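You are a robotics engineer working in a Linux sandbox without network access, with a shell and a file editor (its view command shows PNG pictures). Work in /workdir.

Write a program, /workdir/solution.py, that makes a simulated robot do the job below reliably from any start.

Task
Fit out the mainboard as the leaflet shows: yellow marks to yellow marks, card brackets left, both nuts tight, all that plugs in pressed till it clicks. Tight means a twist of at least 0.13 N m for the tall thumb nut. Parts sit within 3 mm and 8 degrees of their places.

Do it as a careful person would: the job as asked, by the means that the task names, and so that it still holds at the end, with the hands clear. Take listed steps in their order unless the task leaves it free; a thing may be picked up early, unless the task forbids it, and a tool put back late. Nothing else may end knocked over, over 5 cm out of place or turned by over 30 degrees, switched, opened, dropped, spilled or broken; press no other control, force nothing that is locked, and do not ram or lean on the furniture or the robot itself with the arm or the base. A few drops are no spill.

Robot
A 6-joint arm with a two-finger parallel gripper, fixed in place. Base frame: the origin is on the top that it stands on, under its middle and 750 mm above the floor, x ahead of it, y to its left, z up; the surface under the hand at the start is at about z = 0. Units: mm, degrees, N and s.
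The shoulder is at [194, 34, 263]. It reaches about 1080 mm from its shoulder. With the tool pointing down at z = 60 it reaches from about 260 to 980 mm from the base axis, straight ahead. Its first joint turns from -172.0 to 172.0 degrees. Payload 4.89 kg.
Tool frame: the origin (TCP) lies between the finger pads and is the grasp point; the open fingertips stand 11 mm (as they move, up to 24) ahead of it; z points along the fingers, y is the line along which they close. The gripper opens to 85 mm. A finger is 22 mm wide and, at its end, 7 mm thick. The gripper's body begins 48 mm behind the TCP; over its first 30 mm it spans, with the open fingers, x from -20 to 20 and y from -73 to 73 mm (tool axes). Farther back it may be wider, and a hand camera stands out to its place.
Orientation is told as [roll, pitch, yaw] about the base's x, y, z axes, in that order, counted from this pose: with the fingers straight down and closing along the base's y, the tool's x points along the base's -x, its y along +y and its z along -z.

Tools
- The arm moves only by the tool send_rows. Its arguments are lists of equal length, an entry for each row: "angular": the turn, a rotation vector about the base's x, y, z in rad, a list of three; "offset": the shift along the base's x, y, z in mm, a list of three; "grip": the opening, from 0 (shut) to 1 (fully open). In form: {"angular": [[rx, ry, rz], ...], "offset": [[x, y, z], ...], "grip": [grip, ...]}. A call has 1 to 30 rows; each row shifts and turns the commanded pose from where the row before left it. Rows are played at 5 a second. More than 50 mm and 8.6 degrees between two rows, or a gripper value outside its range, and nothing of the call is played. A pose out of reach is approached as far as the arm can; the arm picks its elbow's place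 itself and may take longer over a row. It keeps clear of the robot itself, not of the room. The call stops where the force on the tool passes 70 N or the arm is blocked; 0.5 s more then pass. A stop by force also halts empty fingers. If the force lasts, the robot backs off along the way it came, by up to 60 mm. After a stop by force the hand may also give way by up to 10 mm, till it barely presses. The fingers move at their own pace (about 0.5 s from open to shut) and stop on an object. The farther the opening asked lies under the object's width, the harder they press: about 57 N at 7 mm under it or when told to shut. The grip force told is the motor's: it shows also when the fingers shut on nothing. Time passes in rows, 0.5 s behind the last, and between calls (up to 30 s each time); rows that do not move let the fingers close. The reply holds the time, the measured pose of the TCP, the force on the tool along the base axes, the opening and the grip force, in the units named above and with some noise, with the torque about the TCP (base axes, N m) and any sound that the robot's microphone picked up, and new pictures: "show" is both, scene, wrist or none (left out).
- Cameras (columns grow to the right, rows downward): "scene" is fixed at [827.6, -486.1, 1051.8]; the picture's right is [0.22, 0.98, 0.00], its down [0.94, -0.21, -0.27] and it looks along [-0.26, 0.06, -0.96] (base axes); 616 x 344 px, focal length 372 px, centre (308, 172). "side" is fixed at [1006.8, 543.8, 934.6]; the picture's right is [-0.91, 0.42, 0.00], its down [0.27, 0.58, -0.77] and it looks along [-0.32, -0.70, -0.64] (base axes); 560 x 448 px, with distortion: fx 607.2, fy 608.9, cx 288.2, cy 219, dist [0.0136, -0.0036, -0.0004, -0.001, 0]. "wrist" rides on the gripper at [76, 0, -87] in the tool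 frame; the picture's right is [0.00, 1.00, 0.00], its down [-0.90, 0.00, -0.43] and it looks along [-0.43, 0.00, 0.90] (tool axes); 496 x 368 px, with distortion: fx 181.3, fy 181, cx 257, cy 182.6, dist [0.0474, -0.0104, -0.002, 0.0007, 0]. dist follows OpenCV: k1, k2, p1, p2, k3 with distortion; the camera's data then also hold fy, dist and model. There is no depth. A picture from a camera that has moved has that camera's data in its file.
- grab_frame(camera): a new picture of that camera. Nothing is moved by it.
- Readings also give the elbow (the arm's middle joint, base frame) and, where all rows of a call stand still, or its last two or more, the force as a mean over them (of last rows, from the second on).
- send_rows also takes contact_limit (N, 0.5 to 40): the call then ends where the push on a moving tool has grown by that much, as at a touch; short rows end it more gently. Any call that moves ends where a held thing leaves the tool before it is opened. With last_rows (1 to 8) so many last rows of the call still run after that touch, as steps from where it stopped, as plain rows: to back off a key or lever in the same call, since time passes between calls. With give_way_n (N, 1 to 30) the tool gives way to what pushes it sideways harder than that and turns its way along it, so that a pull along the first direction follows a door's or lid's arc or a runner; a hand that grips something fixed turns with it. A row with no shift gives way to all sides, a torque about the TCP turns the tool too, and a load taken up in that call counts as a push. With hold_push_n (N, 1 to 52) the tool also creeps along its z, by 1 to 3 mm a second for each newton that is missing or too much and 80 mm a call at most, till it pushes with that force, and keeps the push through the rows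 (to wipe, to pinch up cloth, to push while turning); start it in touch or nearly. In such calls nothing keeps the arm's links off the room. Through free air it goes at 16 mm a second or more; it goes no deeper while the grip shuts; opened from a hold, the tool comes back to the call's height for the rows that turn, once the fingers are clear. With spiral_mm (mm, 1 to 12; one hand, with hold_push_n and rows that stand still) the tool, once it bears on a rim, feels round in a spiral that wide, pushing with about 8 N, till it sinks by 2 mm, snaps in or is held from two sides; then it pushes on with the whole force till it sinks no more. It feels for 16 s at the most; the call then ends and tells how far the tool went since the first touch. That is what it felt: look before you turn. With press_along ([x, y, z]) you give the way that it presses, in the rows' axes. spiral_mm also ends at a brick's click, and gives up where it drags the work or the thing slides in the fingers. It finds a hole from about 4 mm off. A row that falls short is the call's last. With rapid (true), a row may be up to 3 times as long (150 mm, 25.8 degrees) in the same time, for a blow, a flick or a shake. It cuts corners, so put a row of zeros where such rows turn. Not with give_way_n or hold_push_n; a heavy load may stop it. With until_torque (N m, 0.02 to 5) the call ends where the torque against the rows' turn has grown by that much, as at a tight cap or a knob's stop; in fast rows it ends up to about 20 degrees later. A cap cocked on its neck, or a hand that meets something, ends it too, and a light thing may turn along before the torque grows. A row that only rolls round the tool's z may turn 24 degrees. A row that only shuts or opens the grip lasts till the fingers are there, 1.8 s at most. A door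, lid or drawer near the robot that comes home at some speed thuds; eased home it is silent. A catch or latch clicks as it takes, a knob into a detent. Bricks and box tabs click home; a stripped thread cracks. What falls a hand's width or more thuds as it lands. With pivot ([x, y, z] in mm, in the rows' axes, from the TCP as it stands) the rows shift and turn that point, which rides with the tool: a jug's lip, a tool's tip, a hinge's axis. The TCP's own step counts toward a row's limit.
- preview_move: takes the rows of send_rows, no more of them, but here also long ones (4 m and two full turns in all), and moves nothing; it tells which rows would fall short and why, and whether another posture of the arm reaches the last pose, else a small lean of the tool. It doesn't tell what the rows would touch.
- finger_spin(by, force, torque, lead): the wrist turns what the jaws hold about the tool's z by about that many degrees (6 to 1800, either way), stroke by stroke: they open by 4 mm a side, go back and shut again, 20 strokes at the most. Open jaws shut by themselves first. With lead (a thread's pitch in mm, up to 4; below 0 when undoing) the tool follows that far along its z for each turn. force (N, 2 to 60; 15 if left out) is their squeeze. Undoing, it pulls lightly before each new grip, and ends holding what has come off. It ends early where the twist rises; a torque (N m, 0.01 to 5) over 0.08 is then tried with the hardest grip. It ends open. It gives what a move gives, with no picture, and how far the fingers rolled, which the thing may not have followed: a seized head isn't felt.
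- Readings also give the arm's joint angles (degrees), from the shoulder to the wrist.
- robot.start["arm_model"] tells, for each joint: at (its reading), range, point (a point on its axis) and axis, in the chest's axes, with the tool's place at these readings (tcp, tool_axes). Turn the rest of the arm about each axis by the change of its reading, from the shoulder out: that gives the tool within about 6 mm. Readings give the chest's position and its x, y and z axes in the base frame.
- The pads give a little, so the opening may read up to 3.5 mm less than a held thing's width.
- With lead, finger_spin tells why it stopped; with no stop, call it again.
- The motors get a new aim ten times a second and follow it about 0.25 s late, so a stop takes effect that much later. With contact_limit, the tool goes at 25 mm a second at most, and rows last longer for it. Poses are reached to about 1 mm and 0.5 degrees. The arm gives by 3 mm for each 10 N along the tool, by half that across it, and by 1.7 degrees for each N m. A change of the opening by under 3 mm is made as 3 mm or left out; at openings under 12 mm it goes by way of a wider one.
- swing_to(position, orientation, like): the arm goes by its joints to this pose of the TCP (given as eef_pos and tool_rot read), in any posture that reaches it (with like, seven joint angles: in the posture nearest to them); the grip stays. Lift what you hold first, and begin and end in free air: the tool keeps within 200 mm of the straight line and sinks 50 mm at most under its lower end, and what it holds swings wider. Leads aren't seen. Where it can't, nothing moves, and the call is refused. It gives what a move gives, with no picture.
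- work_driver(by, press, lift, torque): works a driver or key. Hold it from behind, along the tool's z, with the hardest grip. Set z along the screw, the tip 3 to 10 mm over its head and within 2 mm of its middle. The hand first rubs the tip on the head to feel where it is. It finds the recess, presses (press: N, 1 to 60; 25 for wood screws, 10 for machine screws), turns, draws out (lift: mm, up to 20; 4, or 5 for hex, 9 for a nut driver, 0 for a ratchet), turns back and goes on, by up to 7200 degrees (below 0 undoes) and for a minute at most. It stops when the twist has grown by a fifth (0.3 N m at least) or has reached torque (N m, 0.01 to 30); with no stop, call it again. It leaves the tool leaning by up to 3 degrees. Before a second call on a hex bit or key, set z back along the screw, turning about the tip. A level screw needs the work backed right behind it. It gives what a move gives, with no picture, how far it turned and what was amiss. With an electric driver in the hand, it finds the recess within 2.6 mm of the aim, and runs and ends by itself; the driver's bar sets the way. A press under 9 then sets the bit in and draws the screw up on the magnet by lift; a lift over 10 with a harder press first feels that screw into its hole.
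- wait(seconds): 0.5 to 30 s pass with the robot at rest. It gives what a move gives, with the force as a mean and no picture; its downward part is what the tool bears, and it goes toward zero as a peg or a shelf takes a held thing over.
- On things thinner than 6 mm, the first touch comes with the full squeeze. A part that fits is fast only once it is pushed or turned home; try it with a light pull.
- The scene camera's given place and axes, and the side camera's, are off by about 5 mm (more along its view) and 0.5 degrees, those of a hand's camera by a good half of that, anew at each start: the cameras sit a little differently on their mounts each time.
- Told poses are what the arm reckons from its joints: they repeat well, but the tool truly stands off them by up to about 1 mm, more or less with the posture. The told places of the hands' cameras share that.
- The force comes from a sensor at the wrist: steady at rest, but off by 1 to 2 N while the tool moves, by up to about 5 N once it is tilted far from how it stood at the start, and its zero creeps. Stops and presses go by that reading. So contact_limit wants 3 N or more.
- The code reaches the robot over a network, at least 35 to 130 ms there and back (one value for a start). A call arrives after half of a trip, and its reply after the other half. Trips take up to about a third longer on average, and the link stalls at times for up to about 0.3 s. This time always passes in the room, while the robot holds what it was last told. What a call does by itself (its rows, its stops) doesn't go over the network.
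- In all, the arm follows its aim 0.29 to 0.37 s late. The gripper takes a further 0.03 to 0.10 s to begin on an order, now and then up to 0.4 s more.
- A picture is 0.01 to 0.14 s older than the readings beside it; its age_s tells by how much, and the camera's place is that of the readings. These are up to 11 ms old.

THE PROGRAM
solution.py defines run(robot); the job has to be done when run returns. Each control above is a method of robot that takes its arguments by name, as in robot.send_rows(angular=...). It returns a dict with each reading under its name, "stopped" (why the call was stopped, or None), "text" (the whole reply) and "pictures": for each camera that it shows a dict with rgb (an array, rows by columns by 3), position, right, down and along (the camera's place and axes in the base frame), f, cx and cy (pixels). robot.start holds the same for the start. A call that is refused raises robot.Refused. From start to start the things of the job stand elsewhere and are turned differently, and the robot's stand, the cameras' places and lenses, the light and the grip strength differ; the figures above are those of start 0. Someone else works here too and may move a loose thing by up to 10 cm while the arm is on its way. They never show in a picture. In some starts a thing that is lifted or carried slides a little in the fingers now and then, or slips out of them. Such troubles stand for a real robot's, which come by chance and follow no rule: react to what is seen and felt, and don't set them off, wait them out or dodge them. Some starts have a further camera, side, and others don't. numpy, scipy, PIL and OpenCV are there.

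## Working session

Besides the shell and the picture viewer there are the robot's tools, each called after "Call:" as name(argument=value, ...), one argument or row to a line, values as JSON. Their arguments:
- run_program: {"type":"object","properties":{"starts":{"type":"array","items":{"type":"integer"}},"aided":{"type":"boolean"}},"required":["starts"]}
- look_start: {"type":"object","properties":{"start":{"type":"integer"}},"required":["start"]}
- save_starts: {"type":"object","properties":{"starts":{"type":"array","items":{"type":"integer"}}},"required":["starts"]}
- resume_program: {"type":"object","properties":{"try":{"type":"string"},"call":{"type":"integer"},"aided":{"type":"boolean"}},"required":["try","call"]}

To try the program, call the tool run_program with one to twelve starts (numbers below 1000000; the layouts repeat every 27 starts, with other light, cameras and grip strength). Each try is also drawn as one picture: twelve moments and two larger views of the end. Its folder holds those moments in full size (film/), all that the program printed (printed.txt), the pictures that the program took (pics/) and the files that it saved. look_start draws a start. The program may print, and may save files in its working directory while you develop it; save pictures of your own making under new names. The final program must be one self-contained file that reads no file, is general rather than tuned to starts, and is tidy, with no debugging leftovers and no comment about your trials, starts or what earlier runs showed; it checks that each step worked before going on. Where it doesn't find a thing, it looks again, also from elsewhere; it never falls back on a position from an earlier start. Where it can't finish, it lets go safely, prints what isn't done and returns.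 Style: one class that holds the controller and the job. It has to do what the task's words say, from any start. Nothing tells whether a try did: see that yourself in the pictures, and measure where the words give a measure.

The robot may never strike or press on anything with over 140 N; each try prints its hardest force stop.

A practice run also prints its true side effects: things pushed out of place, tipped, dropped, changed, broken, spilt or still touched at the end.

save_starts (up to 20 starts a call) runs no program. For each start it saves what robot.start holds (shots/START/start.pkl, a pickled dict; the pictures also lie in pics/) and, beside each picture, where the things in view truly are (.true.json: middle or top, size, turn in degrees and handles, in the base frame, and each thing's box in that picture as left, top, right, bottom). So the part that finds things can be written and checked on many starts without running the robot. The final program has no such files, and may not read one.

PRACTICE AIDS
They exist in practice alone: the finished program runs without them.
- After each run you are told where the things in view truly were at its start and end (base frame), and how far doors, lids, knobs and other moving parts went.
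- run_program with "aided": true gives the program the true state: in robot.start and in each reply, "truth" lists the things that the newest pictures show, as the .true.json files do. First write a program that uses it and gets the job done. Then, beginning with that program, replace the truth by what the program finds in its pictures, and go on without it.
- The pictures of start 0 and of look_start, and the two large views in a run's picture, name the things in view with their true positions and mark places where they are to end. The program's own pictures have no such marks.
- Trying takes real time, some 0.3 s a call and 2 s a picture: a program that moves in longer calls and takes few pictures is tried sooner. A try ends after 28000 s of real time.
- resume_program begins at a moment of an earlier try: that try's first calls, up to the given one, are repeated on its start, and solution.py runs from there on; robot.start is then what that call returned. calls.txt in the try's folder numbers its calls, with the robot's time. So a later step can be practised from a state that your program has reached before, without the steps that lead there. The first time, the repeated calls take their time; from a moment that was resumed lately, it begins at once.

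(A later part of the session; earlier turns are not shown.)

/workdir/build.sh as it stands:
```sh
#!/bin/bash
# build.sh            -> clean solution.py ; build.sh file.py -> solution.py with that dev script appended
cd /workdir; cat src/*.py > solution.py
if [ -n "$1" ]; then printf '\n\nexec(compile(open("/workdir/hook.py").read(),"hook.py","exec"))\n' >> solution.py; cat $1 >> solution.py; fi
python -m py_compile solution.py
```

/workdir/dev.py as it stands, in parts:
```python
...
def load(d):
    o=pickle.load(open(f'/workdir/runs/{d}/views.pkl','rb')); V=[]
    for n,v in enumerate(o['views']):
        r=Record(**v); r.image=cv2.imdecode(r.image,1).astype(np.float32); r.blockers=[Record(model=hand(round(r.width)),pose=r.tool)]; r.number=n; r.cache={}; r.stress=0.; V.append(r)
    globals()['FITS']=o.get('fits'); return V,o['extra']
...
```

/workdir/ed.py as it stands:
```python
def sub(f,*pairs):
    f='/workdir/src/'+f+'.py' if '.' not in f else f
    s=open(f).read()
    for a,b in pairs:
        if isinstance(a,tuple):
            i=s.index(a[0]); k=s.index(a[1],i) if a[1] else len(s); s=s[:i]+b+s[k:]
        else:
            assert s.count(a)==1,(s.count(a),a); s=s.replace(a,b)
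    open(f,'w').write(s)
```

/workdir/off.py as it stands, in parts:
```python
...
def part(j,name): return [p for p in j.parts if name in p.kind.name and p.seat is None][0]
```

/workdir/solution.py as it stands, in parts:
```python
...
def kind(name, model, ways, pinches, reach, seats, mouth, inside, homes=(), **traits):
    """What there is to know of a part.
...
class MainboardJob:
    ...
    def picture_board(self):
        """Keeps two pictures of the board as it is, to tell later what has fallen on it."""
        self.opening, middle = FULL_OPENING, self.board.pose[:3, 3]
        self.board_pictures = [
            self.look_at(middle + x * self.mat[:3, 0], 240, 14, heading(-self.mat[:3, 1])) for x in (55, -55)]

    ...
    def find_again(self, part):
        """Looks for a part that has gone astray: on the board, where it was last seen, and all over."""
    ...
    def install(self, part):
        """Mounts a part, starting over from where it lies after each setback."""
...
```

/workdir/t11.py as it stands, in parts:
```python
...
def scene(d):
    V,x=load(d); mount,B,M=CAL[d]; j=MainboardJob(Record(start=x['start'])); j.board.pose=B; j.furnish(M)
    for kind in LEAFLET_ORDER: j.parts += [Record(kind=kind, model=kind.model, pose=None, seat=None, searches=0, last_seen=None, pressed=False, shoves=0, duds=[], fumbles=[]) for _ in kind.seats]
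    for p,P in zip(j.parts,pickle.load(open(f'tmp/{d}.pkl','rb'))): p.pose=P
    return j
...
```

```bash
cd /workdir && cat src/b_models.py
```

```text
# ---------------------------------------------------------------- the things
# The mat's origin lies on its top, under the middle of the board's usual place, and its axes are
# the leaflet's: x to the right, y up the page. The board has the same axes, with its origin on
# its green card. A part's origin is the middle of its underside; it is mounted without a turn.

MAT_THICKNESS = 6.0
CARD_LEVEL = 16.7
HOLDER_LEVEL = 8.0
PAIR = (1, -1)

MAT = shape([box(920, 400, -MAT_THICKNESS, 0, y=-40, tint="mat", edges="top")])
LEAFLET_SPACE = shape([box(580, 120, 0, 305, y=60)])
LEAFLET_FOOT = shift(0, 185, -MAT_THICKNESS) @ turn("x", -24)

SOCKET_Y = 56.0
STUD_YS = (4.0, 108.0)
STICK_XS = (-58.0, -84.0, 58.0, 84.0)
BOARD = shape(
    [box(269.5, 269.5, -CARD_LEVEL, -7.7, edges="top"),
     box(243.8, 243.8, -1.6, 0, tint="green", edges="top"),
     box(43.5, 43.5, 0, 2.2, y=SOCKET_Y),
     box(34.2, 34.2, 2.2, 2.9, y=SOCKET_Y, tint="yellow", edges="top"),
     box(36.2, 36.2, 0, 4, 62, -58, bore=(32.6, 32.6)),
     rod(24.8, 0, 4.3, 32, -104, bore=20.9),
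     rod(21, 0, 2, 32, -104, edges="none"),
     box(18.2, 10.9, 0, 10.5, 106, -58),
     box(14.3, 11.3, 0, 6.4, 72, -104),
     box(19.3, 11.3, 0, 6.4, 104, -104),
     box(17.4, 99.4, 0, 21.3, -112.8, 50, tint="white"),
     box(9.8, 54.8, 0, 13, 111.9, 57.4, tint="white")]
    + [box(size - 0.1, 7.8, 0, 7.2, size / 2 - 88.1, y, tint="white")
       for size, y in ((95.5, -42), (45.5, -81), (31.5, -109))]
    + [box(7.7, 139.2, 0, 6, x, 48) for x in STICK_XS]
    + [box(7.5, 3.7, 0, 8.7, x, 119.5, tint="yellow") for x in STICK_XS]
    + [box(*size, 0, 5.1, i * x, SOCKET_Y + j * y, edges="none") for i in PAIR for j in PAIR
       for *size, x, y in ((9.6, 2.6, 16.8, 20.3), (2.6, 9.6, 20.3, 16.8))]
    + [rod(4.9, 0, 26, y=y) for y in STUD_YS]
    + [rod(5.4, 0, 7.1, 40 * side, y, edges="top") for side in PAIR for y in (98, 106, 114)],
    [polygon([(-36.8, 14.2), (-23, 14.2), (-36.8, 28)], 0.1), outline(False, (62, -58), (9, 9), 0.1)]
    + [outline(True, (116 * i, 116 * j), (2.95,), 1.3) for i in PAIR for j in PAIR])


def holder(x, y, width, depth, *fittings):
    slab = box(width, depth, 0, HOLDER_LEVEL, x, y, tint="pink")
    return shape([slab] + [fitting._replace(tint="pink") for fitting in fittings])


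HOLDERS = [
    holder(-300, 50, 180, 180, box(116, 30, 8, 15.7, -297.2, 105), box(66, 30, 8, 15.7, -322.2, 50),
           box(52, 30, 8, 15.7, -329.2, -5)),
    holder(-270, -115, 170, 80, box(23, 72, 8, 18, -270, -115), box(24, 24, 8, 18, -329, -115),
           rod(12, 8, 18, -208, -115)),
    holder(300, 45, 160, 160, *(box(18, 148, 8, 15.5, 243 + 38 * k, 45) for k in range(4))),
    holder(270, -90, 130, 40, *(box(size, 16.5, 8, 15, x, -90)
                                for size, x in ((20, 225), (25, 270), (24, 315)))),
    holder(220, -180, 160, 40, *(rod(3.5, 8, 16, 160 + 40 * k, -180) for k in range(4)))]
SLABS = shape([model.solids[0] for model in HOLDERS])
BENCH = shape([box(980, 430, -10, -MAT_THICKNESS, y=-25, tint="wood"), BOARD.solids[1]._replace(
    middle=UP)] + MAT.solids + SLABS.solids)


def kind(name, model, ways, pinches, reach, seats, mouth, inside, homes=(), **traits):
    """What there is to know of a part.

    ways: in how many turns it fits (0: in any). pinches: where the fingers may take it, as the axis
    that they close along (None: any level one), the width there and the middle. reach: how high
    above its underside the fingertips stay. seats: its places on the board. mouth: how far above
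    such a place it would stand on the rim. inside: under what height it has gone in. homes: where
    on the mat it is kept.

    Traits. clicks: it has to be pressed home. stiff: that may take more than the fingers can hold.
    flips: either side may be up. bladed: it can't stand up by itself. proud: it is too flat to be
    held all the way in, and is let go about that far above its seat. gap: the room that the fingers
    need beside it. play: how far off its turn may be judged.
    """
    traits = dict(clicks=True, stiff=False, flips=False, bladed=False, proud=0.0, gap=0.8,
                  play=0.0) | traits
    dense = np.vstack([skin(solid, 0.7 + model.radius / 70) for solid in model.solids])
    return Record(name=name, model=model, ways=ways, pinches=pinches, reach=reach, mouth=mouth,
                  inside=inside, dense=dense, seats=[shift(*seat) for seat in seats],
                  homes=[place(*home) for home in homes], **traits)


def card(name, blade, right, thickness, tint, slot_y, home_y):
    left, middle = -33.05 - blade / 2, 3.85 - thickness / 2
    model = shape([box(blade, 1.6, 0, 8, tint="yellow"),
                   box(right - left, thickness, 8, 63.1, (left + right) / 2, middle, tint=tint),
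                   box(right - left - 1.4, 1.6, 63.1, 64, (left + right - 1.4) / 2),
                   box(1, 18, 8, 75.9, left - 0.7, -4)])
    pinches = [("y", thickness, x, middle, 50) for x in (0, right / 2, left / 2)]
    pinches += [("z", 64, x, 0, 32) for x in (0, blade / 2 - 12, 12 - blade / 2)]
    pinches += [("z", 56, x, 0, 36) for x in (blade / 2 + 14, -blade / 2 - 14)]
    return kind(name, model, 1, pinches, reach=40, seats=[(blade / 2 - 84.9, slot_y, 1)], mouth=6.3,
                inside=4, homes=[(blade / 2 - 341.7, home_y, 8, 0)], bladed=True, stiff=True)


PROCESSOR = kind(
    "processor",
    shape([box(37.5, 37.5, 0, 1.6), box(35.3, 35.3, 1.6, 4.2, tint="metal"),
           box(6, 6, 4.2, 4.25, -13.6, -13.6, tint="yellow", edges="none")],
          [stroke((-17.4, -2.6, 4.3), (-2.6, -17.4, 4.3))]),
    ways=1, pinches=[("x", 37.5, 0, 0, 1), ("y", 37.5, 0, 0, 1)], reach=-1.5,
    seats=[(0, SOCKET_Y, 2.9)], mouth=2.2, inside=4, homes=[(-329, -115, 18, 90)],
    clicks=False, proud=1.3, gap=-0.1)
SPACER = kind(
    "spacer", shape([rod(14, 0, 13, bore=5.7, tint="white")]),
    ways=0, pinches=[(None, 14, 0, 0, 6.5)], reach=3,
    seats=[(0, y, 0) for y in STUD_YS], mouth=26.5, inside=1.5,
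    homes=[(x, -180, 8, 0) for x in (160, 200)], clicks=False, flips=True)
FRAME = kind(
    "socket frame", shape([box(56.4, 56.4, 0, 6.5, bore=(44.4, 44.4), tint="red")]),
    ways=4, pinches=[("x", 56.4, 0, 0, 3), ("y", 56.4, 0, 0, 3)], reach=1.5,
    seats=[(0, SOCKET_Y, 0)], mouth=7.1, inside=1.4, homes=[(-270, -115, 18, 0)],
    clicks=False, flips=True)
SINK = kind(
    "heat sink",
    shape([box(56, 56, 9.6, 32, tint="metal"), box(20, 124, 6, 8.8, tint="metal"),
           box(34, 34, 0, 6, edges="none")],
          [outline(True, (0, 52 * side), (3.5,), 8.9) for side in PAIR]),
    ways=2, pinches=[("x", 56, 0, 0, 21), ("y", 56, 0, 0, 28)], reach=15,
    seats=[(0, SOCKET_Y, 7.1)], mouth=13.5, inside=1.5, homes=[(-90, -185, 0, 90)], clicks=False)
NUT = kind(
    "thumb nut", shape([rod(13, 0, 25.4, tint="metal"), rod(21.8, 25.4, 41, tint="metal")]),
    ways=0, pinches=[(None, 21.8, 0, 0, 33)], reach=26,
    seats=[(0, y, 16) for y in STUD_YS], mouth=10.5, inside=8,
    homes=[(x, -180, 8, 0) for x in (240, 280)], clicks=False)
FAN = kind(
    "fan",
    shape([box(60, 60, 5.8, 20, tint="dark"), rod(21, 5.75, 20.05, tint="white", edges="none")]
          + [box(2, 44, 0, 5.8, 29.2 * side) for side in PAIR],
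          [outline(True, (0, 0), (27.8,), z) for z in (5.7, 20.1)]),
    ways=2, pinches=[("x", 60, 0, 0, 13), ("y", 60, 0, 0, 13)], reach=7,
    seats=[(0, SOCKET_Y, 33.3)], mouth=5.8, inside=3.8, homes=[(50, -185, 0, 0)], stiff=True)
STICK = kind(
    "memory stick",
    shape([box(1.4, 52.2, 0, 7, y=-40.4, tint="yellow"), box(1.4, 76.2, 0, 7, y=28.4, tint="yellow"),
           box(6.8, 113, 7, 35.5, y=-10, tint="blue"), box(6.8, 20, 7, 35.5, y=56.5, tint="yellow")]),
    ways=1, pinches=[("x", 6.8, 0, y, 22) for y in (0, 30, -30, 52, -52)]
    + [("z", 35.5, 0, y, 17.75) for y in (10, 30, -35, 50, -50)], reach=20,
    seats=[(x, 48, 1) for x in STICK_XS], mouth=6, inside=3.5,
    homes=[(243 + 38 * k, 45, 8, 0) for k in range(4)], bladed=True, stiff=True, gap=-0.1)
CELL = kind(
    "coin cell", shape([rod(20, 0, 3.2, tint="metal")]),
    ways=0, pinches=[(None, 20, 0, 0, 1.6)], reach=-1.2,
    seats=[(32, -104, 2)], mouth=3.5, inside=5.5, homes=[(-208, -115, 18, 0)], proud=4.2, gap=-0.1)
COOLER = kind(
    "chipset cooler",
    shape([box(30, 30, 0, 16, tint="copper")],
          [outline(False, (6.49 * i, 6.49 * j), (2.08, 2.08), 16.1)
           for i in range(-2, 3) for j in range(-2, 3)]),
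    ways=4, pinches=[("x", 30, 0, 0, 8), ("y", 30, 0, 0, 8)], reach=6,
    seats=[(62, -58, 0)], mouth=4, inside=2.8, stiff=True)
BOOT_STICK = kind(
    "boot stick", shape([box(12, 4.5, 0, 12), box(18, 9, 12, 44, tint="orange")]),
    ways=2, pinches=[("y", 9, 0, 0, 30), ("x", 18, 0, 0, 30)], reach=24,
    seats=[(106, -58, 1)], mouth=8.5, inside=4, homes=[(315, -90, 8, 0)], bladed=True)
SWITCH = kind(
    "power switch",
    shape([box(13, 4.8, 0, 7, tint="dark"), box(16, 14, 7, 20, tint="green"), rod(9, 20, 21.6)]),
    ways=2, pinches=[("y", 14, 0, 0, 13.5), ("x", 16, 0, 0, 13.5)], reach=9,
    seats=[(104, -104, 0.5)], mouth=5.5, inside=2.5, homes=[(270, -90, 8, 0)])
BEEPER = kind(
    "beeper", shape([box(8, 4.8, 0, 7.3, tint="dark"), rod(15, 7.3, 20.7, tint="dark")]),
    ways=2, pinches=[(None, 15, 0, 0, 14)], reach=9,
    seats=[(72, -104, 0.5)], mouth=5.5, inside=2.5, homes=[(225, -90, 8, 0)], play=10.0)
GRAPHICS_CARD = card("graphics card", 89, 71.95, 14.7, "dark", -42, 105)
SOUND_CARD = card("sound card", 39, 71.95, 8.7, "red", -81, 50)
NETWORK_CARD = card("network card", 25, 38.95, 8.7, "teal", -109, -5)
LEAFLET_ORDER = [PROCESSOR, SPACER, FRAME, SINK, NUT, FAN, STICK, CELL, COOLER, BOOT_STICK, SWITCH,
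                 BEEPER, GRAPHICS_CARD, SOUND_CARD, NETWORK_CARD]


# ---------------------------------------------------------------- the robot

FULL_OPENING = 85.0
CAMERA_SPOT = np.array([76.0, 0.0, -86.0])
UPPER_ARM, FOREARM, ARM_OFFSET, WRIST_LINK, HAND_LENGTH = 425.0, 392.0, 134.0, 100.0, 242.0


def aimed(yaw, tilt=0.0):
    """The tool pointing down, its camera looking toward yaw, the fingers swung that way by tilt."""
    return turn("z", yaw) @ turn("y", 180 - tilt)


def fingertip(opening):
    """How far the fingertips stand ahead of the TCP."""
    return np.sqrt(57.0 ** 2 - (opening / 2 - 6.5) ** 2) - 32.8


@lru_cache
def hand(opening):
    """The gripper's shape in the tool's axes, with points on its skin."""
    tip, half = fingertip(opening), opening / 2
    wide = max(half + 30, 62)
    pads = [box(22, 7, tip - 38, tip, y=side * (half + 3.5)) for side in PAIR]
    backs = [box(15, 6, tip - 40, tip - 7, y=side * (half + 10)) for side in PAIR]
    body = [box(39, 2 * wide, -100, -56), rod(76, -200, -100), box(24, 36, -125, -82, -44)]
    for side in PAIR:
        inner = min(half + 3, 20)
        body += [box(39, wide - inner, -56, tip - 54, y=side * (wide + inner) / 2),
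                 box(30, 30, tip - 54, tip - 38, y=side * (half + 15))]
    model = shape(pads + backs + body)
    body += [box(34, 50, -122, -80, 83), box(39, 40, -56, -44)]
    model.bulk = pads + backs + body
    model.skin = np.vstack([skin(solid, spacing) for solids, spacing in ((pads, 3.5), (backs, 7), (body, 16))
                            for solid in solids])
    return model


def posture(base, tool):
    """The first and last joints' angles, balls that enclose the arm, and what it has to spare."""
    forward = tool[:3, 2]
    wrist = tool[:3, 3] - HAND_LENGTH * forward - base
    swing = heading(wrist) - np.degrees(np.arcsin(min(ARM_OFFSET / length(wrist[:2]), 1)))
    outward, sideways = turn("z", swing)[:3, :2].T
    link = unit(np.cross(forward, sideways))
    inner = wrist - WRIST_LINK * link
    end = inner - ARM_OFFSET * sideways
    span = length(end)
    bend = np.clip((UPPER_ARM ** 2 + span ** 2 - FOREARM ** 2) / (2 * UPPER_ARM * span), -1, 1)
    rise = np.arctan2(end[2], end @ outward) + np.arccos(bend)
    elbow = UPPER_ARM * (np.cos(rise) * outward + np.sin(rise) * UP)
    joints = [wrist + 70 * forward, wrist - 20 * forward, wrist, inner, end - 20 * sideways, end, elbow]
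    spine = np.vstack([np.linspace(a, b, int(length(b - a) / 40) + 2)
                       for a, b in zip(joints, joints[1:])])
    low_forearm = (length(spine - end) < ARM_OFFSET + 1) & (spine[:, 2] + base[2] < 200)
    roll = np.degrees(np.arctan2(link @ tool[:3, 1], -link @ tool[:3, 0]))
    spare = min(UPPER_ARM + FOREARM - span, span - 240, 175 - abs(roll), length(wrist[:2]) - 210,
                250 * (0.9 - abs(forward @ sideways)))
    return Record(swing=swing, roll=roll, spine=spine + base, girth=np.where(low_forearm, 80, 50),
                  spare=spare)
```

```bash
cd /workdir && ./build.sh && awk 'length>120' solution.py | wc -l && ls runs | tail -20 && cat x4.py
```

```text
0
014_start12
014_start3
014_start5
015_start2
015_start39
015_start7
015_start9
016_start11
016_start15
016_start4
016_start8
017_start8
018_start109
018_start114
018_start121
018_start130
019_start137
019_start142
019_start153
019_start161
ATTEMPTS=6
def run(robot):
    j=MainboardJob(robot)
    try:
        j.get_bearings(); save_state(j)
        for p in j.parts: L('STOCK',p.kind.name,None if p.pose is None else desc(inverse(j.mat)@p.pose))
        for p in j.parts:
            L('=====',p.kind.name)
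            try: j.install(p)
            except Setback as e:
                print('FAILED',e)
                try: j.let_go()
                except Setback: pass
            save_state(j); save_views()
        j.glide(j.lifted(j.aim,260))
    except Stop: print('WALL LIMIT')
    except Exception: L(traceback.format_exc()); print(traceback.format_exc()[-600:])
    save_views()
```

```bash
cd /workdir && ls runs/018_start109 && head -c 1500 runs/018_start109/calls.txt && ls runs/018_start109/pics | head -5 && ls runs/018_start109/pics | wc -l && du -sh runs && df -h . | tail -1 && head -40 src/a_geometry.py
```

```text
calls.txt
film
film.png
log.txt
pics
printed.txt
solution.py
states
views.pkl
1 0.9 s send_rows
2 5.9 s send_rows
3 13.1 s send_rows
4 15.9 s send_rows
5 16.8 s send_rows
6 19.9 s send_rows
7 23.1 s send_rows
8 26.2 s send_rows
9 29.4 s send_rows
10 34.7 s send_rows
11 36.7 s send_rows
12 38.6 s send_rows
13 40.4 s send_rows
14 42.3 s send_rows
15 44.3 s send_rows
16 46.2 s send_rows
17 48.2 s send_rows
18 50.1 s send_rows
19 52.3 s send_rows
20 54.2 s send_rows
21 56.8 s send_rows
22 60.4 s send_rows
23 63.8 s send_rows
24 66.3 s send_rows
25 97.8 s send_rows
26 99.5 s send_rows
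27 101.4 s send_rows
28 124.0 s send_rows
29 125.5 s send_rows
30 127.1 s send_rows
31 129.2 s send_rows
32 130.7 s send_rows
33 132.2 s send_rows
34 137.2 s send_rows
35 139.7 s send_rows
36 141.2 s send_rows
37 162.5 s send_rows
38 164.1 s send_rows
39 165.6 s send_rows
40 176.7 s send_rows
41 178.2 s send_rows
42 180.0 s send_rows
43 203.2 s send_rows
44 204.8 s send_rows
45 206.3 s send_rows
46 230.9 s send_rows
47 232.4 s send_rows
48 234.0 s send_rows
49 238.8 s send_rows
50 240.4 s send_rows
51 242.1 s send_rows
52 244.2 s send_rows
53 246.5 s send_rows
54 248.1 s send_rows
55 251.4 s send_rows
56 253.0 s send_rows
57 257.0 s send_rows
58 259.9 s send_rows
59 261.9 s send_rows
60 263.2 s send_rows
61 267.9 s send_rows
62 269.1 s send_rows
63 270.6 s send_rows
64 271.9 s send_rows
65 273.5 s send_rows
66 274.8 s send_rows
67 277.5 s send_rows
68 278.4 s send_rows
69 279.6 s send_rows
70 281.3 s send_rows
71 282.8 s send_rows
72 296.5 s send_rows
73 299.7 s send_rows
74 3000_scene.json
000_scene.png
000_side.json
000_side.png
000_wrist.json
354
3.1G	runs
/dev/vda        252G  4.8G   77G   6% /
"""Fits out a mainboard as its leaflet shows.

Every part is a small model made of boxes and rods. The hand camera is calibrated on the board,
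parts are found by fitting their edges to its pictures, and each one is looked at again in the
fingers before it is lowered into its seat by feel. Units are mm, degrees and N.
"""
from collections import namedtuple
from contextlib import suppress
from functools import lru_cache
from itertools import compress, count as counting, islice, product
from types import SimpleNamespace as Record

import cv2
import numpy as np
from scipy import ndimage, optimize
from scipy.spatial import cKDTree
from scipy.spatial.transform import Rotation

# ---------------------------------------------------------------- poses (4 x 4 matrices)

UP = np.array([0.0, 0.0, 1.0])


def shift(x=0.0, y=0.0, z=0.0):
    pose = np.eye(4)
    pose[:3, 3] = x, y, z
    return pose


def turn(axis, degrees):
    pose = np.eye(4)
    pose[:3, :3] = Rotation.from_euler(axis, degrees, degrees=True).as_matrix()
    return pose


def place(x, y, z, yaw=0.0):
    return shift(x, y, z) @ turn("z", yaw)


def inverse(pose):
```

```bash
cd /workdir && for d in runs/01[0-9]_*; do echo "== $d: $(grep -E 'SETBACK|=====' $d/log.txt 2>/dev/null | awk '/=====/{p=$0; sub(/.*===== /,"",p)} /SETBACK/{s=$0; sub(/.*SETBACK /,"",s); printf "%s:%s; ", p, substr(s,1,28)}' | cut -c1-600)"; done
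```

```text
== runs/010_start0: processor:the move was stopped; thumb nut:the fingers met something; memory stick:the fingers met something; memory stick:the fingers met something; chipset cooler:the move was stopped; power switch:the move was stopped; 
== runs/010_start6: processor:no way to take it; 
== runs/011_start6: 
== runs/012_start6: 
== runs/013_start1: processor:it would not go in; spacer:it would not go in; spacer:it is not home; spacer:it would not go in; spacer:it did not stay where it was; spacer:the spacer could not be fitt; heat sink:it is not where it was; heat sink:stopped in row 3: the held t; thumb nut:it is not where it was; thumb nut:it is not where it was; thumb nut:it is not where it was; thumb nut:it is not where it was; thumb nut:the thumb nut could not be f; thumb nut:it did not get tight; thumb nut:it did not get tight; thumb nut:the thumb nut could not be f; memory stick:it would not go in; memory stick:it would not go in;
== runs/013_start10: processor:it is not home; fan:it is not home; fan:it is not home; coin cell:the grip has the wrong width; coin cell:it was not found; coin cell:it was not found; coin cell:it was not found; coin cell:the coin cell could not be f; boot stick:it is not home; boot stick:there is no way to take it; boot stick:there is no way to take it; boot stick:there is no way to take it; boot stick:the boot stick could not be ; power switch:it is not home; beeper:it did not stay where it was; beeper:stopped in row 11: the held ; beeper:it is not home; beeper:it was not found; beeper:the beeper could not be fit
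== runs/013_start16: coin cell:it is not home; coin cell:it is not home; coin cell:it is not home; coin cell:it is not home; coin cell:the coin cell could not be f; boot stick:it is not home; boot stick:it is not home; boot stick:the boot stick could not be ; power switch:it is not home; power switch:it is not home; power switch:the power switch could not b; beeper:it is not home; beeper:the beeper could not be fitt; 
== runs/013_start17: coin cell:the grip has the wrong width; coin cell:it was not found; coin cell:it was not found; coin cell:it was not found; coin cell:the coin cell could not be f; power switch:it is not home; power switch:it is not where it was; power switch:it is not where it was; power switch:the power switch could not b; beeper:it is not home; beeper:it was not found; beeper:it was not found; beeper:the beeper could not be fitt; sound card:it would not go in; sound card:it did not stay where it was; sound card:it did not stay where it was; sound card:the sound card could not be ; 
== runs/014_start101: thumb nut:it is not where it was; coin cell:stopped in row 10: the held ; coin cell:there is no way to take it; coin cell:there is no way to take it; coin cell:there is no way to take it; coin cell:there is no way to take it; coin cell:there is no way to take it; coin cell:the coin cell could not be f; beeper:it is not where it was; sound card:stopped in row 12: the held ; sound card:there is no way to take it; sound card:there is no way to take it; sound card:there is no way to take it; sound card:there is no way to take it; sound card:there is no way to take it; sound card:the sound card cou
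== runs/014_start12: beeper:it is not home; beeper:it is not home; beeper:it is not home; beeper:there is no way to take it; beeper:there is no way to take it; beeper:the beeper could not be fitt; 
== runs/014_start3: spacer:stopped in row 11: the held ; thumb nut:stopped in row 3: the held t; 
== runs/014_start5: beeper:it did not stay where it was; beeper:it is not home; beeper:there is no way to take it; beeper:there is no way to take it; beeper:there is no way to take it; beeper:there is no way to take it; beeper:the beeper could not be fitt; 
== runs/015_start2: processor:the held thing left the tool; 
== runs/015_start39: 
== runs/015_start7: memory stick:the held thing left the tool; memory stick:stopped in row 3: the held t; memory stick:the grip has the wrong width; memory stick:the grip has the wrong width; memory stick:it did not stay where it was; memory stick:the memory stick could not b; 
== runs/015_start9: power switch:the held thing left the tool; 
== runs/016_start11: :the hand camera could not be; 
== runs/016_start15: beeper:it is not where it was; beeper:the fingers met something; beeper:it is not where it was; beeper:the fingers met something; beeper:it is not where it was; beeper:the fingers met something; coin cell:the held thing left the tool; memory stick:the held thing left the tool; network card:the held thing left the tool; network card:the grip has the wrong width; beeper:the held thing left the tool; 
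== runs/016_start4: memory stick:the held thing left the tool; beeper:the held thing left the tool; coin cell:the held thing left the tool; memory stick:the held thing left the tool; 
== runs/016_start8: graphics card:the held thing left the tool; sound card:the held thing left the tool; sound card:it did not stay where it was; sound card:it was not found; sound card:it was not found; sound card:it was not found; sound card:it was not found; sound card:it was not found; sound card:it was not found; sound card:it was not found; sound card:the sound card could not be ; boot stick:the held thing left the tool; boot stick:it is not home; network card:the held thing left the tool; 
== runs/017_start8: 
== runs/018_start109: 
== runs/018_start114: memory stick:stopped in row 12: the held ; memory stick:stopped in row 3: the held t; 
== runs/018_start121: spacer:it is not where it was; 
== runs/018_start130: thumb nut:it is not where it was; thumb nut:it did not stay where it was; 
== runs/019_start137: processor:the held thing left the tool; spacer:the held thing left the tool; socket frame:the held thing left the tool; heat sink:the held thing left the tool; thumb nut:the held thing left the tool; fan:the held thing left the tool; fan:it is not home; fan:it is not home; fan:it is not home; fan:it is not home; fan:it is not home; fan:it was not found; fan:it is not home; fan:it is not home; fan:it is not home; fan:it is not home; fan:the fan could not be fitted:; chipset cooler:the held thing left the tool; 
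== runs/019_start142: processor:the held thing left the tool; spacer:the held thing left the tool; socket frame:the held thing left the tool; heat sink:the held thing left the tool; thumb nut:the held thing left the tool; fan:it is not where it was; fan:the held thing left the tool; fan:stopped in row 3: the held t; coin cell:the held thing left the tool; power switch:the held thing left the tool; 
== runs/019_start153: spacer:the held thing left the tool; spacer:the held thing left the tool; heat sink:the held thing left the tool; thumb nut:the held thing left the tool; fan:the held thing left the tool; fan:it is not home; fan:it is not home; fan:it is not home; fan:it is not home; chipset cooler:the held thing left the tool; power switch:the held thing left the tool; beeper:the held thing left the tool; 
== runs/019_start161: processor:the held thing left the tool; spacer:the held thing left the tool; socket frame:the held thing left the tool; thumb nut:the held thing left the tool; thumb nut:stopped in row 6: the held t; fan:the held thing left the tool; chipset cooler:the held thing left the tool; boot stick:the held thing left the tool; coin cell:the held thing left the tool; coin cell:the grip has the wrong width; coin cell:the grip has the wrong width; coin cell:the grip has the wrong width; 
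```

```bash
cd /workdir && python - <<'E'
import json,glob
t=json.load(open(sorted(glob.glob('shots/0/pics/*scene.true.json')+glob.glob('shots/0/*scene.true.json'))[0]))
t=t if isinstance(t,list) else t.get('things',t)
for x in t: print({k:v for k,v in x.items() if k!='box'})
E
```

```text
{'name': 'mainboard', 'centre': [497.0, -402.0, 28.0], 'size': [270.0, 270.0, 44.0], 'yaw': 90.0, 'tilt': 0, 'foot_top_z': [6.0, 50.0]}
{'name': 'processor', 'centre': [610.0, -732.0, 26.0], 'size': [38.0, 38.0, 4.0], 'yaw': 180.0, 'tilt': 0, 'foot_top_z': [24.0, 29.0]}
{'name': 'socket frame', 'centre': [611.0, -673.0, 27.0], 'size': [56.0, 56.0, 7.0], 'yaw': 90.0, 'tilt': 0, 'foot_top_z': [24.0, 31.0]}
{'name': 'heat sink', 'centre': [701.0, -481.0, 22.0], 'size': [56.0, 124.0, 32.0], 'yaw': -161.0, 'tilt': 0, 'foot_top_z': [6.0, 38.0]}
{'name': 'spacer', 'centre': [584.0, -240.0, 13.0], 'size': [14.0, 14.0, 13.0], 'yaw': -38.0, 'tilt': 0, 'foot_top_z': [6.0, 19.0]}
{'name': 'spacer', 'centre': [723.0, -226.0, 13.0], 'size': [14.0, 14.0, 13.0], 'yaw': -156.0, 'tilt': 0, 'foot_top_z': [6.0, 19.0]}
{'name': 'memory stick', 'centre': [454.0, -159.0, 32.0], 'size': [7.0, 133.0, 36.0], 'yaw': 90.0, 'tilt': 0, 'foot_top_z': [14.0, 50.0]}
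{'name': 'memory stick', 'centre': [454.0, -121.0, 32.0], 'size': [7.0, 133.0, 36.0], 'yaw': 90.0, 'tilt': 0, 'foot_top_z': [14.0, 50.0]}
{'name': 'memory stick', 'centre': [454.0, -83.0, 32.0], 'size': [7.0, 133.0, 36.0], 'yaw': 90.0, 'tilt': 0, 'foot_top_z': [14.0, 50.0]}
{'name': 'memory stick', 'centre': [455.0, -45.0, 32.0], 'size': [7.0, 133.0, 36.0], 'yaw': 90.0, 'tilt': 0, 'foot_top_z': [14.0, 50.0]}
{'name': 'graphics card', 'centre': [395.0, -702.0, 52.0], 'size': [152.0, 18.0, 76.0], 'yaw': 90.0, 'tilt': 1, 'foot_top_z': [14.0, 90.0]}
{'name': 'sound card', 'centre': [451.0, -715.0, 52.0], 'size': [126.0, 18.0, 76.0], 'yaw': 90.0, 'tilt': 3, 'foot_top_z': [13.0, 90.0]}
{'name': 'network card', 'centre': [506.0, -735.0, 52.0], 'size': [87.0, 18.0, 76.0], 'yaw': 90.0, 'tilt': 3, 'foot_top_z': [13.0, 90.0]}
{'name': 'beeper', 'centre': [435.0, 14.0, 14.0], 'size': [15.0, 15.0, 21.0], 'yaw': 97.0, 'tilt': 91, 'foot_top_z': [5.0, 22.0]}
{'name': 'power switch', 'centre': [514.0, 26.0, 13.0], 'size': [16.0, 14.0, 22.0], 'yaw': -70.0, 'tilt': 90, 'foot_top_z': [6.0, 20.0]}
{'name': 'boot stick', 'centre': [589.0, -87.0, 36.0], 'size': [18.0, 9.0, 44.0], 'yaw': 90.0, 'tilt': 0, 'foot_top_z': [14.0, 58.0]}
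```

```bash
cd /workdir && python - <<'E'
from ed import sub
sub('g_handling',
('''        if part.pose is None:
            self.find_again(part)
        kind, self.clicked''','''        if not self.board_pictures:
            self.picture_board()
        if part.pose is None:
            self.find_again(part)
        kind, self.clicked'''),
('''        trouble = "it never came to lie right"
        self.picture_board()
''','''        trouble, self.board_pictures = "it never came to lie right", []
'''),
('''            except (Setback, self.robot.Refused) as setback:
                trouble = setback''','''            except self.troubles as setback:
                trouble = setback'''),
('''            except Setback as setback:
                print(f"Looking''','''            except self.troubles as setback:
                print(f"Looking'''),
('''                self.install(part)
        except (Setback, self.robot.Refused) as setback:
''','''                self.install(part)
                print(f"The {part.kind.name} is fitted.")
        except self.troubles as setback:
'''),
('with suppress(Setback, self.robot.Refused):','with suppress(*self.troubles):'))
sub('e_motion',
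('''        self.robot = robot
''','''        self.robot = robot
        self.troubles = (Setback, robot.Refused, ArithmeticError, LookupError, ValueError, cv2.error)
'''))
E
./build.sh && grep -n "troubles" solution.py && cp -r src src_020 && cat fuzz.py | head -30
```

```text
1255:        self.troubles = (Setback, robot.Refused, ArithmeticError, LookupError, ValueError, cv2.error)
2190:            with suppress(*self.troubles):
2226:            except self.troubles as setback:
2240:            except self.troubles as setback:
2246:        except self.troubles as setback:
"fuzz.py SURVEY SEED: whole job on a kinematic stand-in with random outcomes, to shake out plain errors"
import t11, dev, traceback, faulthandler, os
faulthandler.dump_traceback_later(int(os.environ.get("TO",380)),exit=True)
from dev import *
rng=np.random.default_rng(int(sys.argv[2])); BAD=float(sys.argv[3]) if len(sys.argv)>3 else .15
j=t11.scene(SURVEYS[int(sys.argv[1])]); start=j.robot.start
class Refused(Exception): pass
class Fake:
    Refused=Refused
    def __init__(s): s.start=start; s.o={k:v for k,v in start.items() if k!='pictures'}; s.T=j.tool.copy(); s.calls=0; s.rows=0; s.w=85
    def out(s,show='none',**k):
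        R=s.T@inverse(aimed(0)); r=dict(s.o,eef_pos=s.T[:3,3].tolist(),tool_rot=Rotation.from_matrix(R[:3,:3]).as_euler('xyz',degrees=True).tolist(),grip_width=s.w,stopped=None,pictures={},text=''); r.update(k)
        if show=='wrist':
            p=dict(start['pictures']['wrist']); p['position']=carry(s.T,CAMERA_SPOT)
            for n,a in (('right',(0,1,0)),('down',(-.9,0,-.43)),('along',(-.43,0,.9))): p[n]=s.T[:3,:3]@unit(np.array(a,float))
            r['pictures']={'wrist':p}
        return r
    def send_rows(s,angular,offset,grip,show='none',**k):
        assert 1<=len(grip)<=30; s.calls+=1; stopped=None; extra={}
        n=len(grip)
        if 'contact_limit' in k and k['contact_limit']!=6 and rng.random()>BAD/2: n=max(n-2,1); stopped='stopped: the force changed'
        if k.get('contact_limit')==6 and rng.random()<BAD/2: n=max(n-3,1); stopped='stopped: the force changed'
        if j.held and rng.random()<BAD/20: stopped='the held thing left the tool'; s.lost=True
        for a,o in list(zip(angular,offset))[:n]:
            assert np.linalg.norm(o)<=50 and np.degrees(np.linalg.norm(a))<8.6,(a,o)
            s.T=nudged(s.T,np.r_[o,np.degrees(a)]); s.rows+=1
        assert 0<=grip[-1]<=1
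        s.w=grip[-1]*85
        f=sys._getframe(2)
        if f.f_code.co_name=='set_opening' and f.f_back.f_code.co_name=='pick': s.lost=rng.random()<BAD/2; s.hw=f.f_back.f_locals['grip'].width
```

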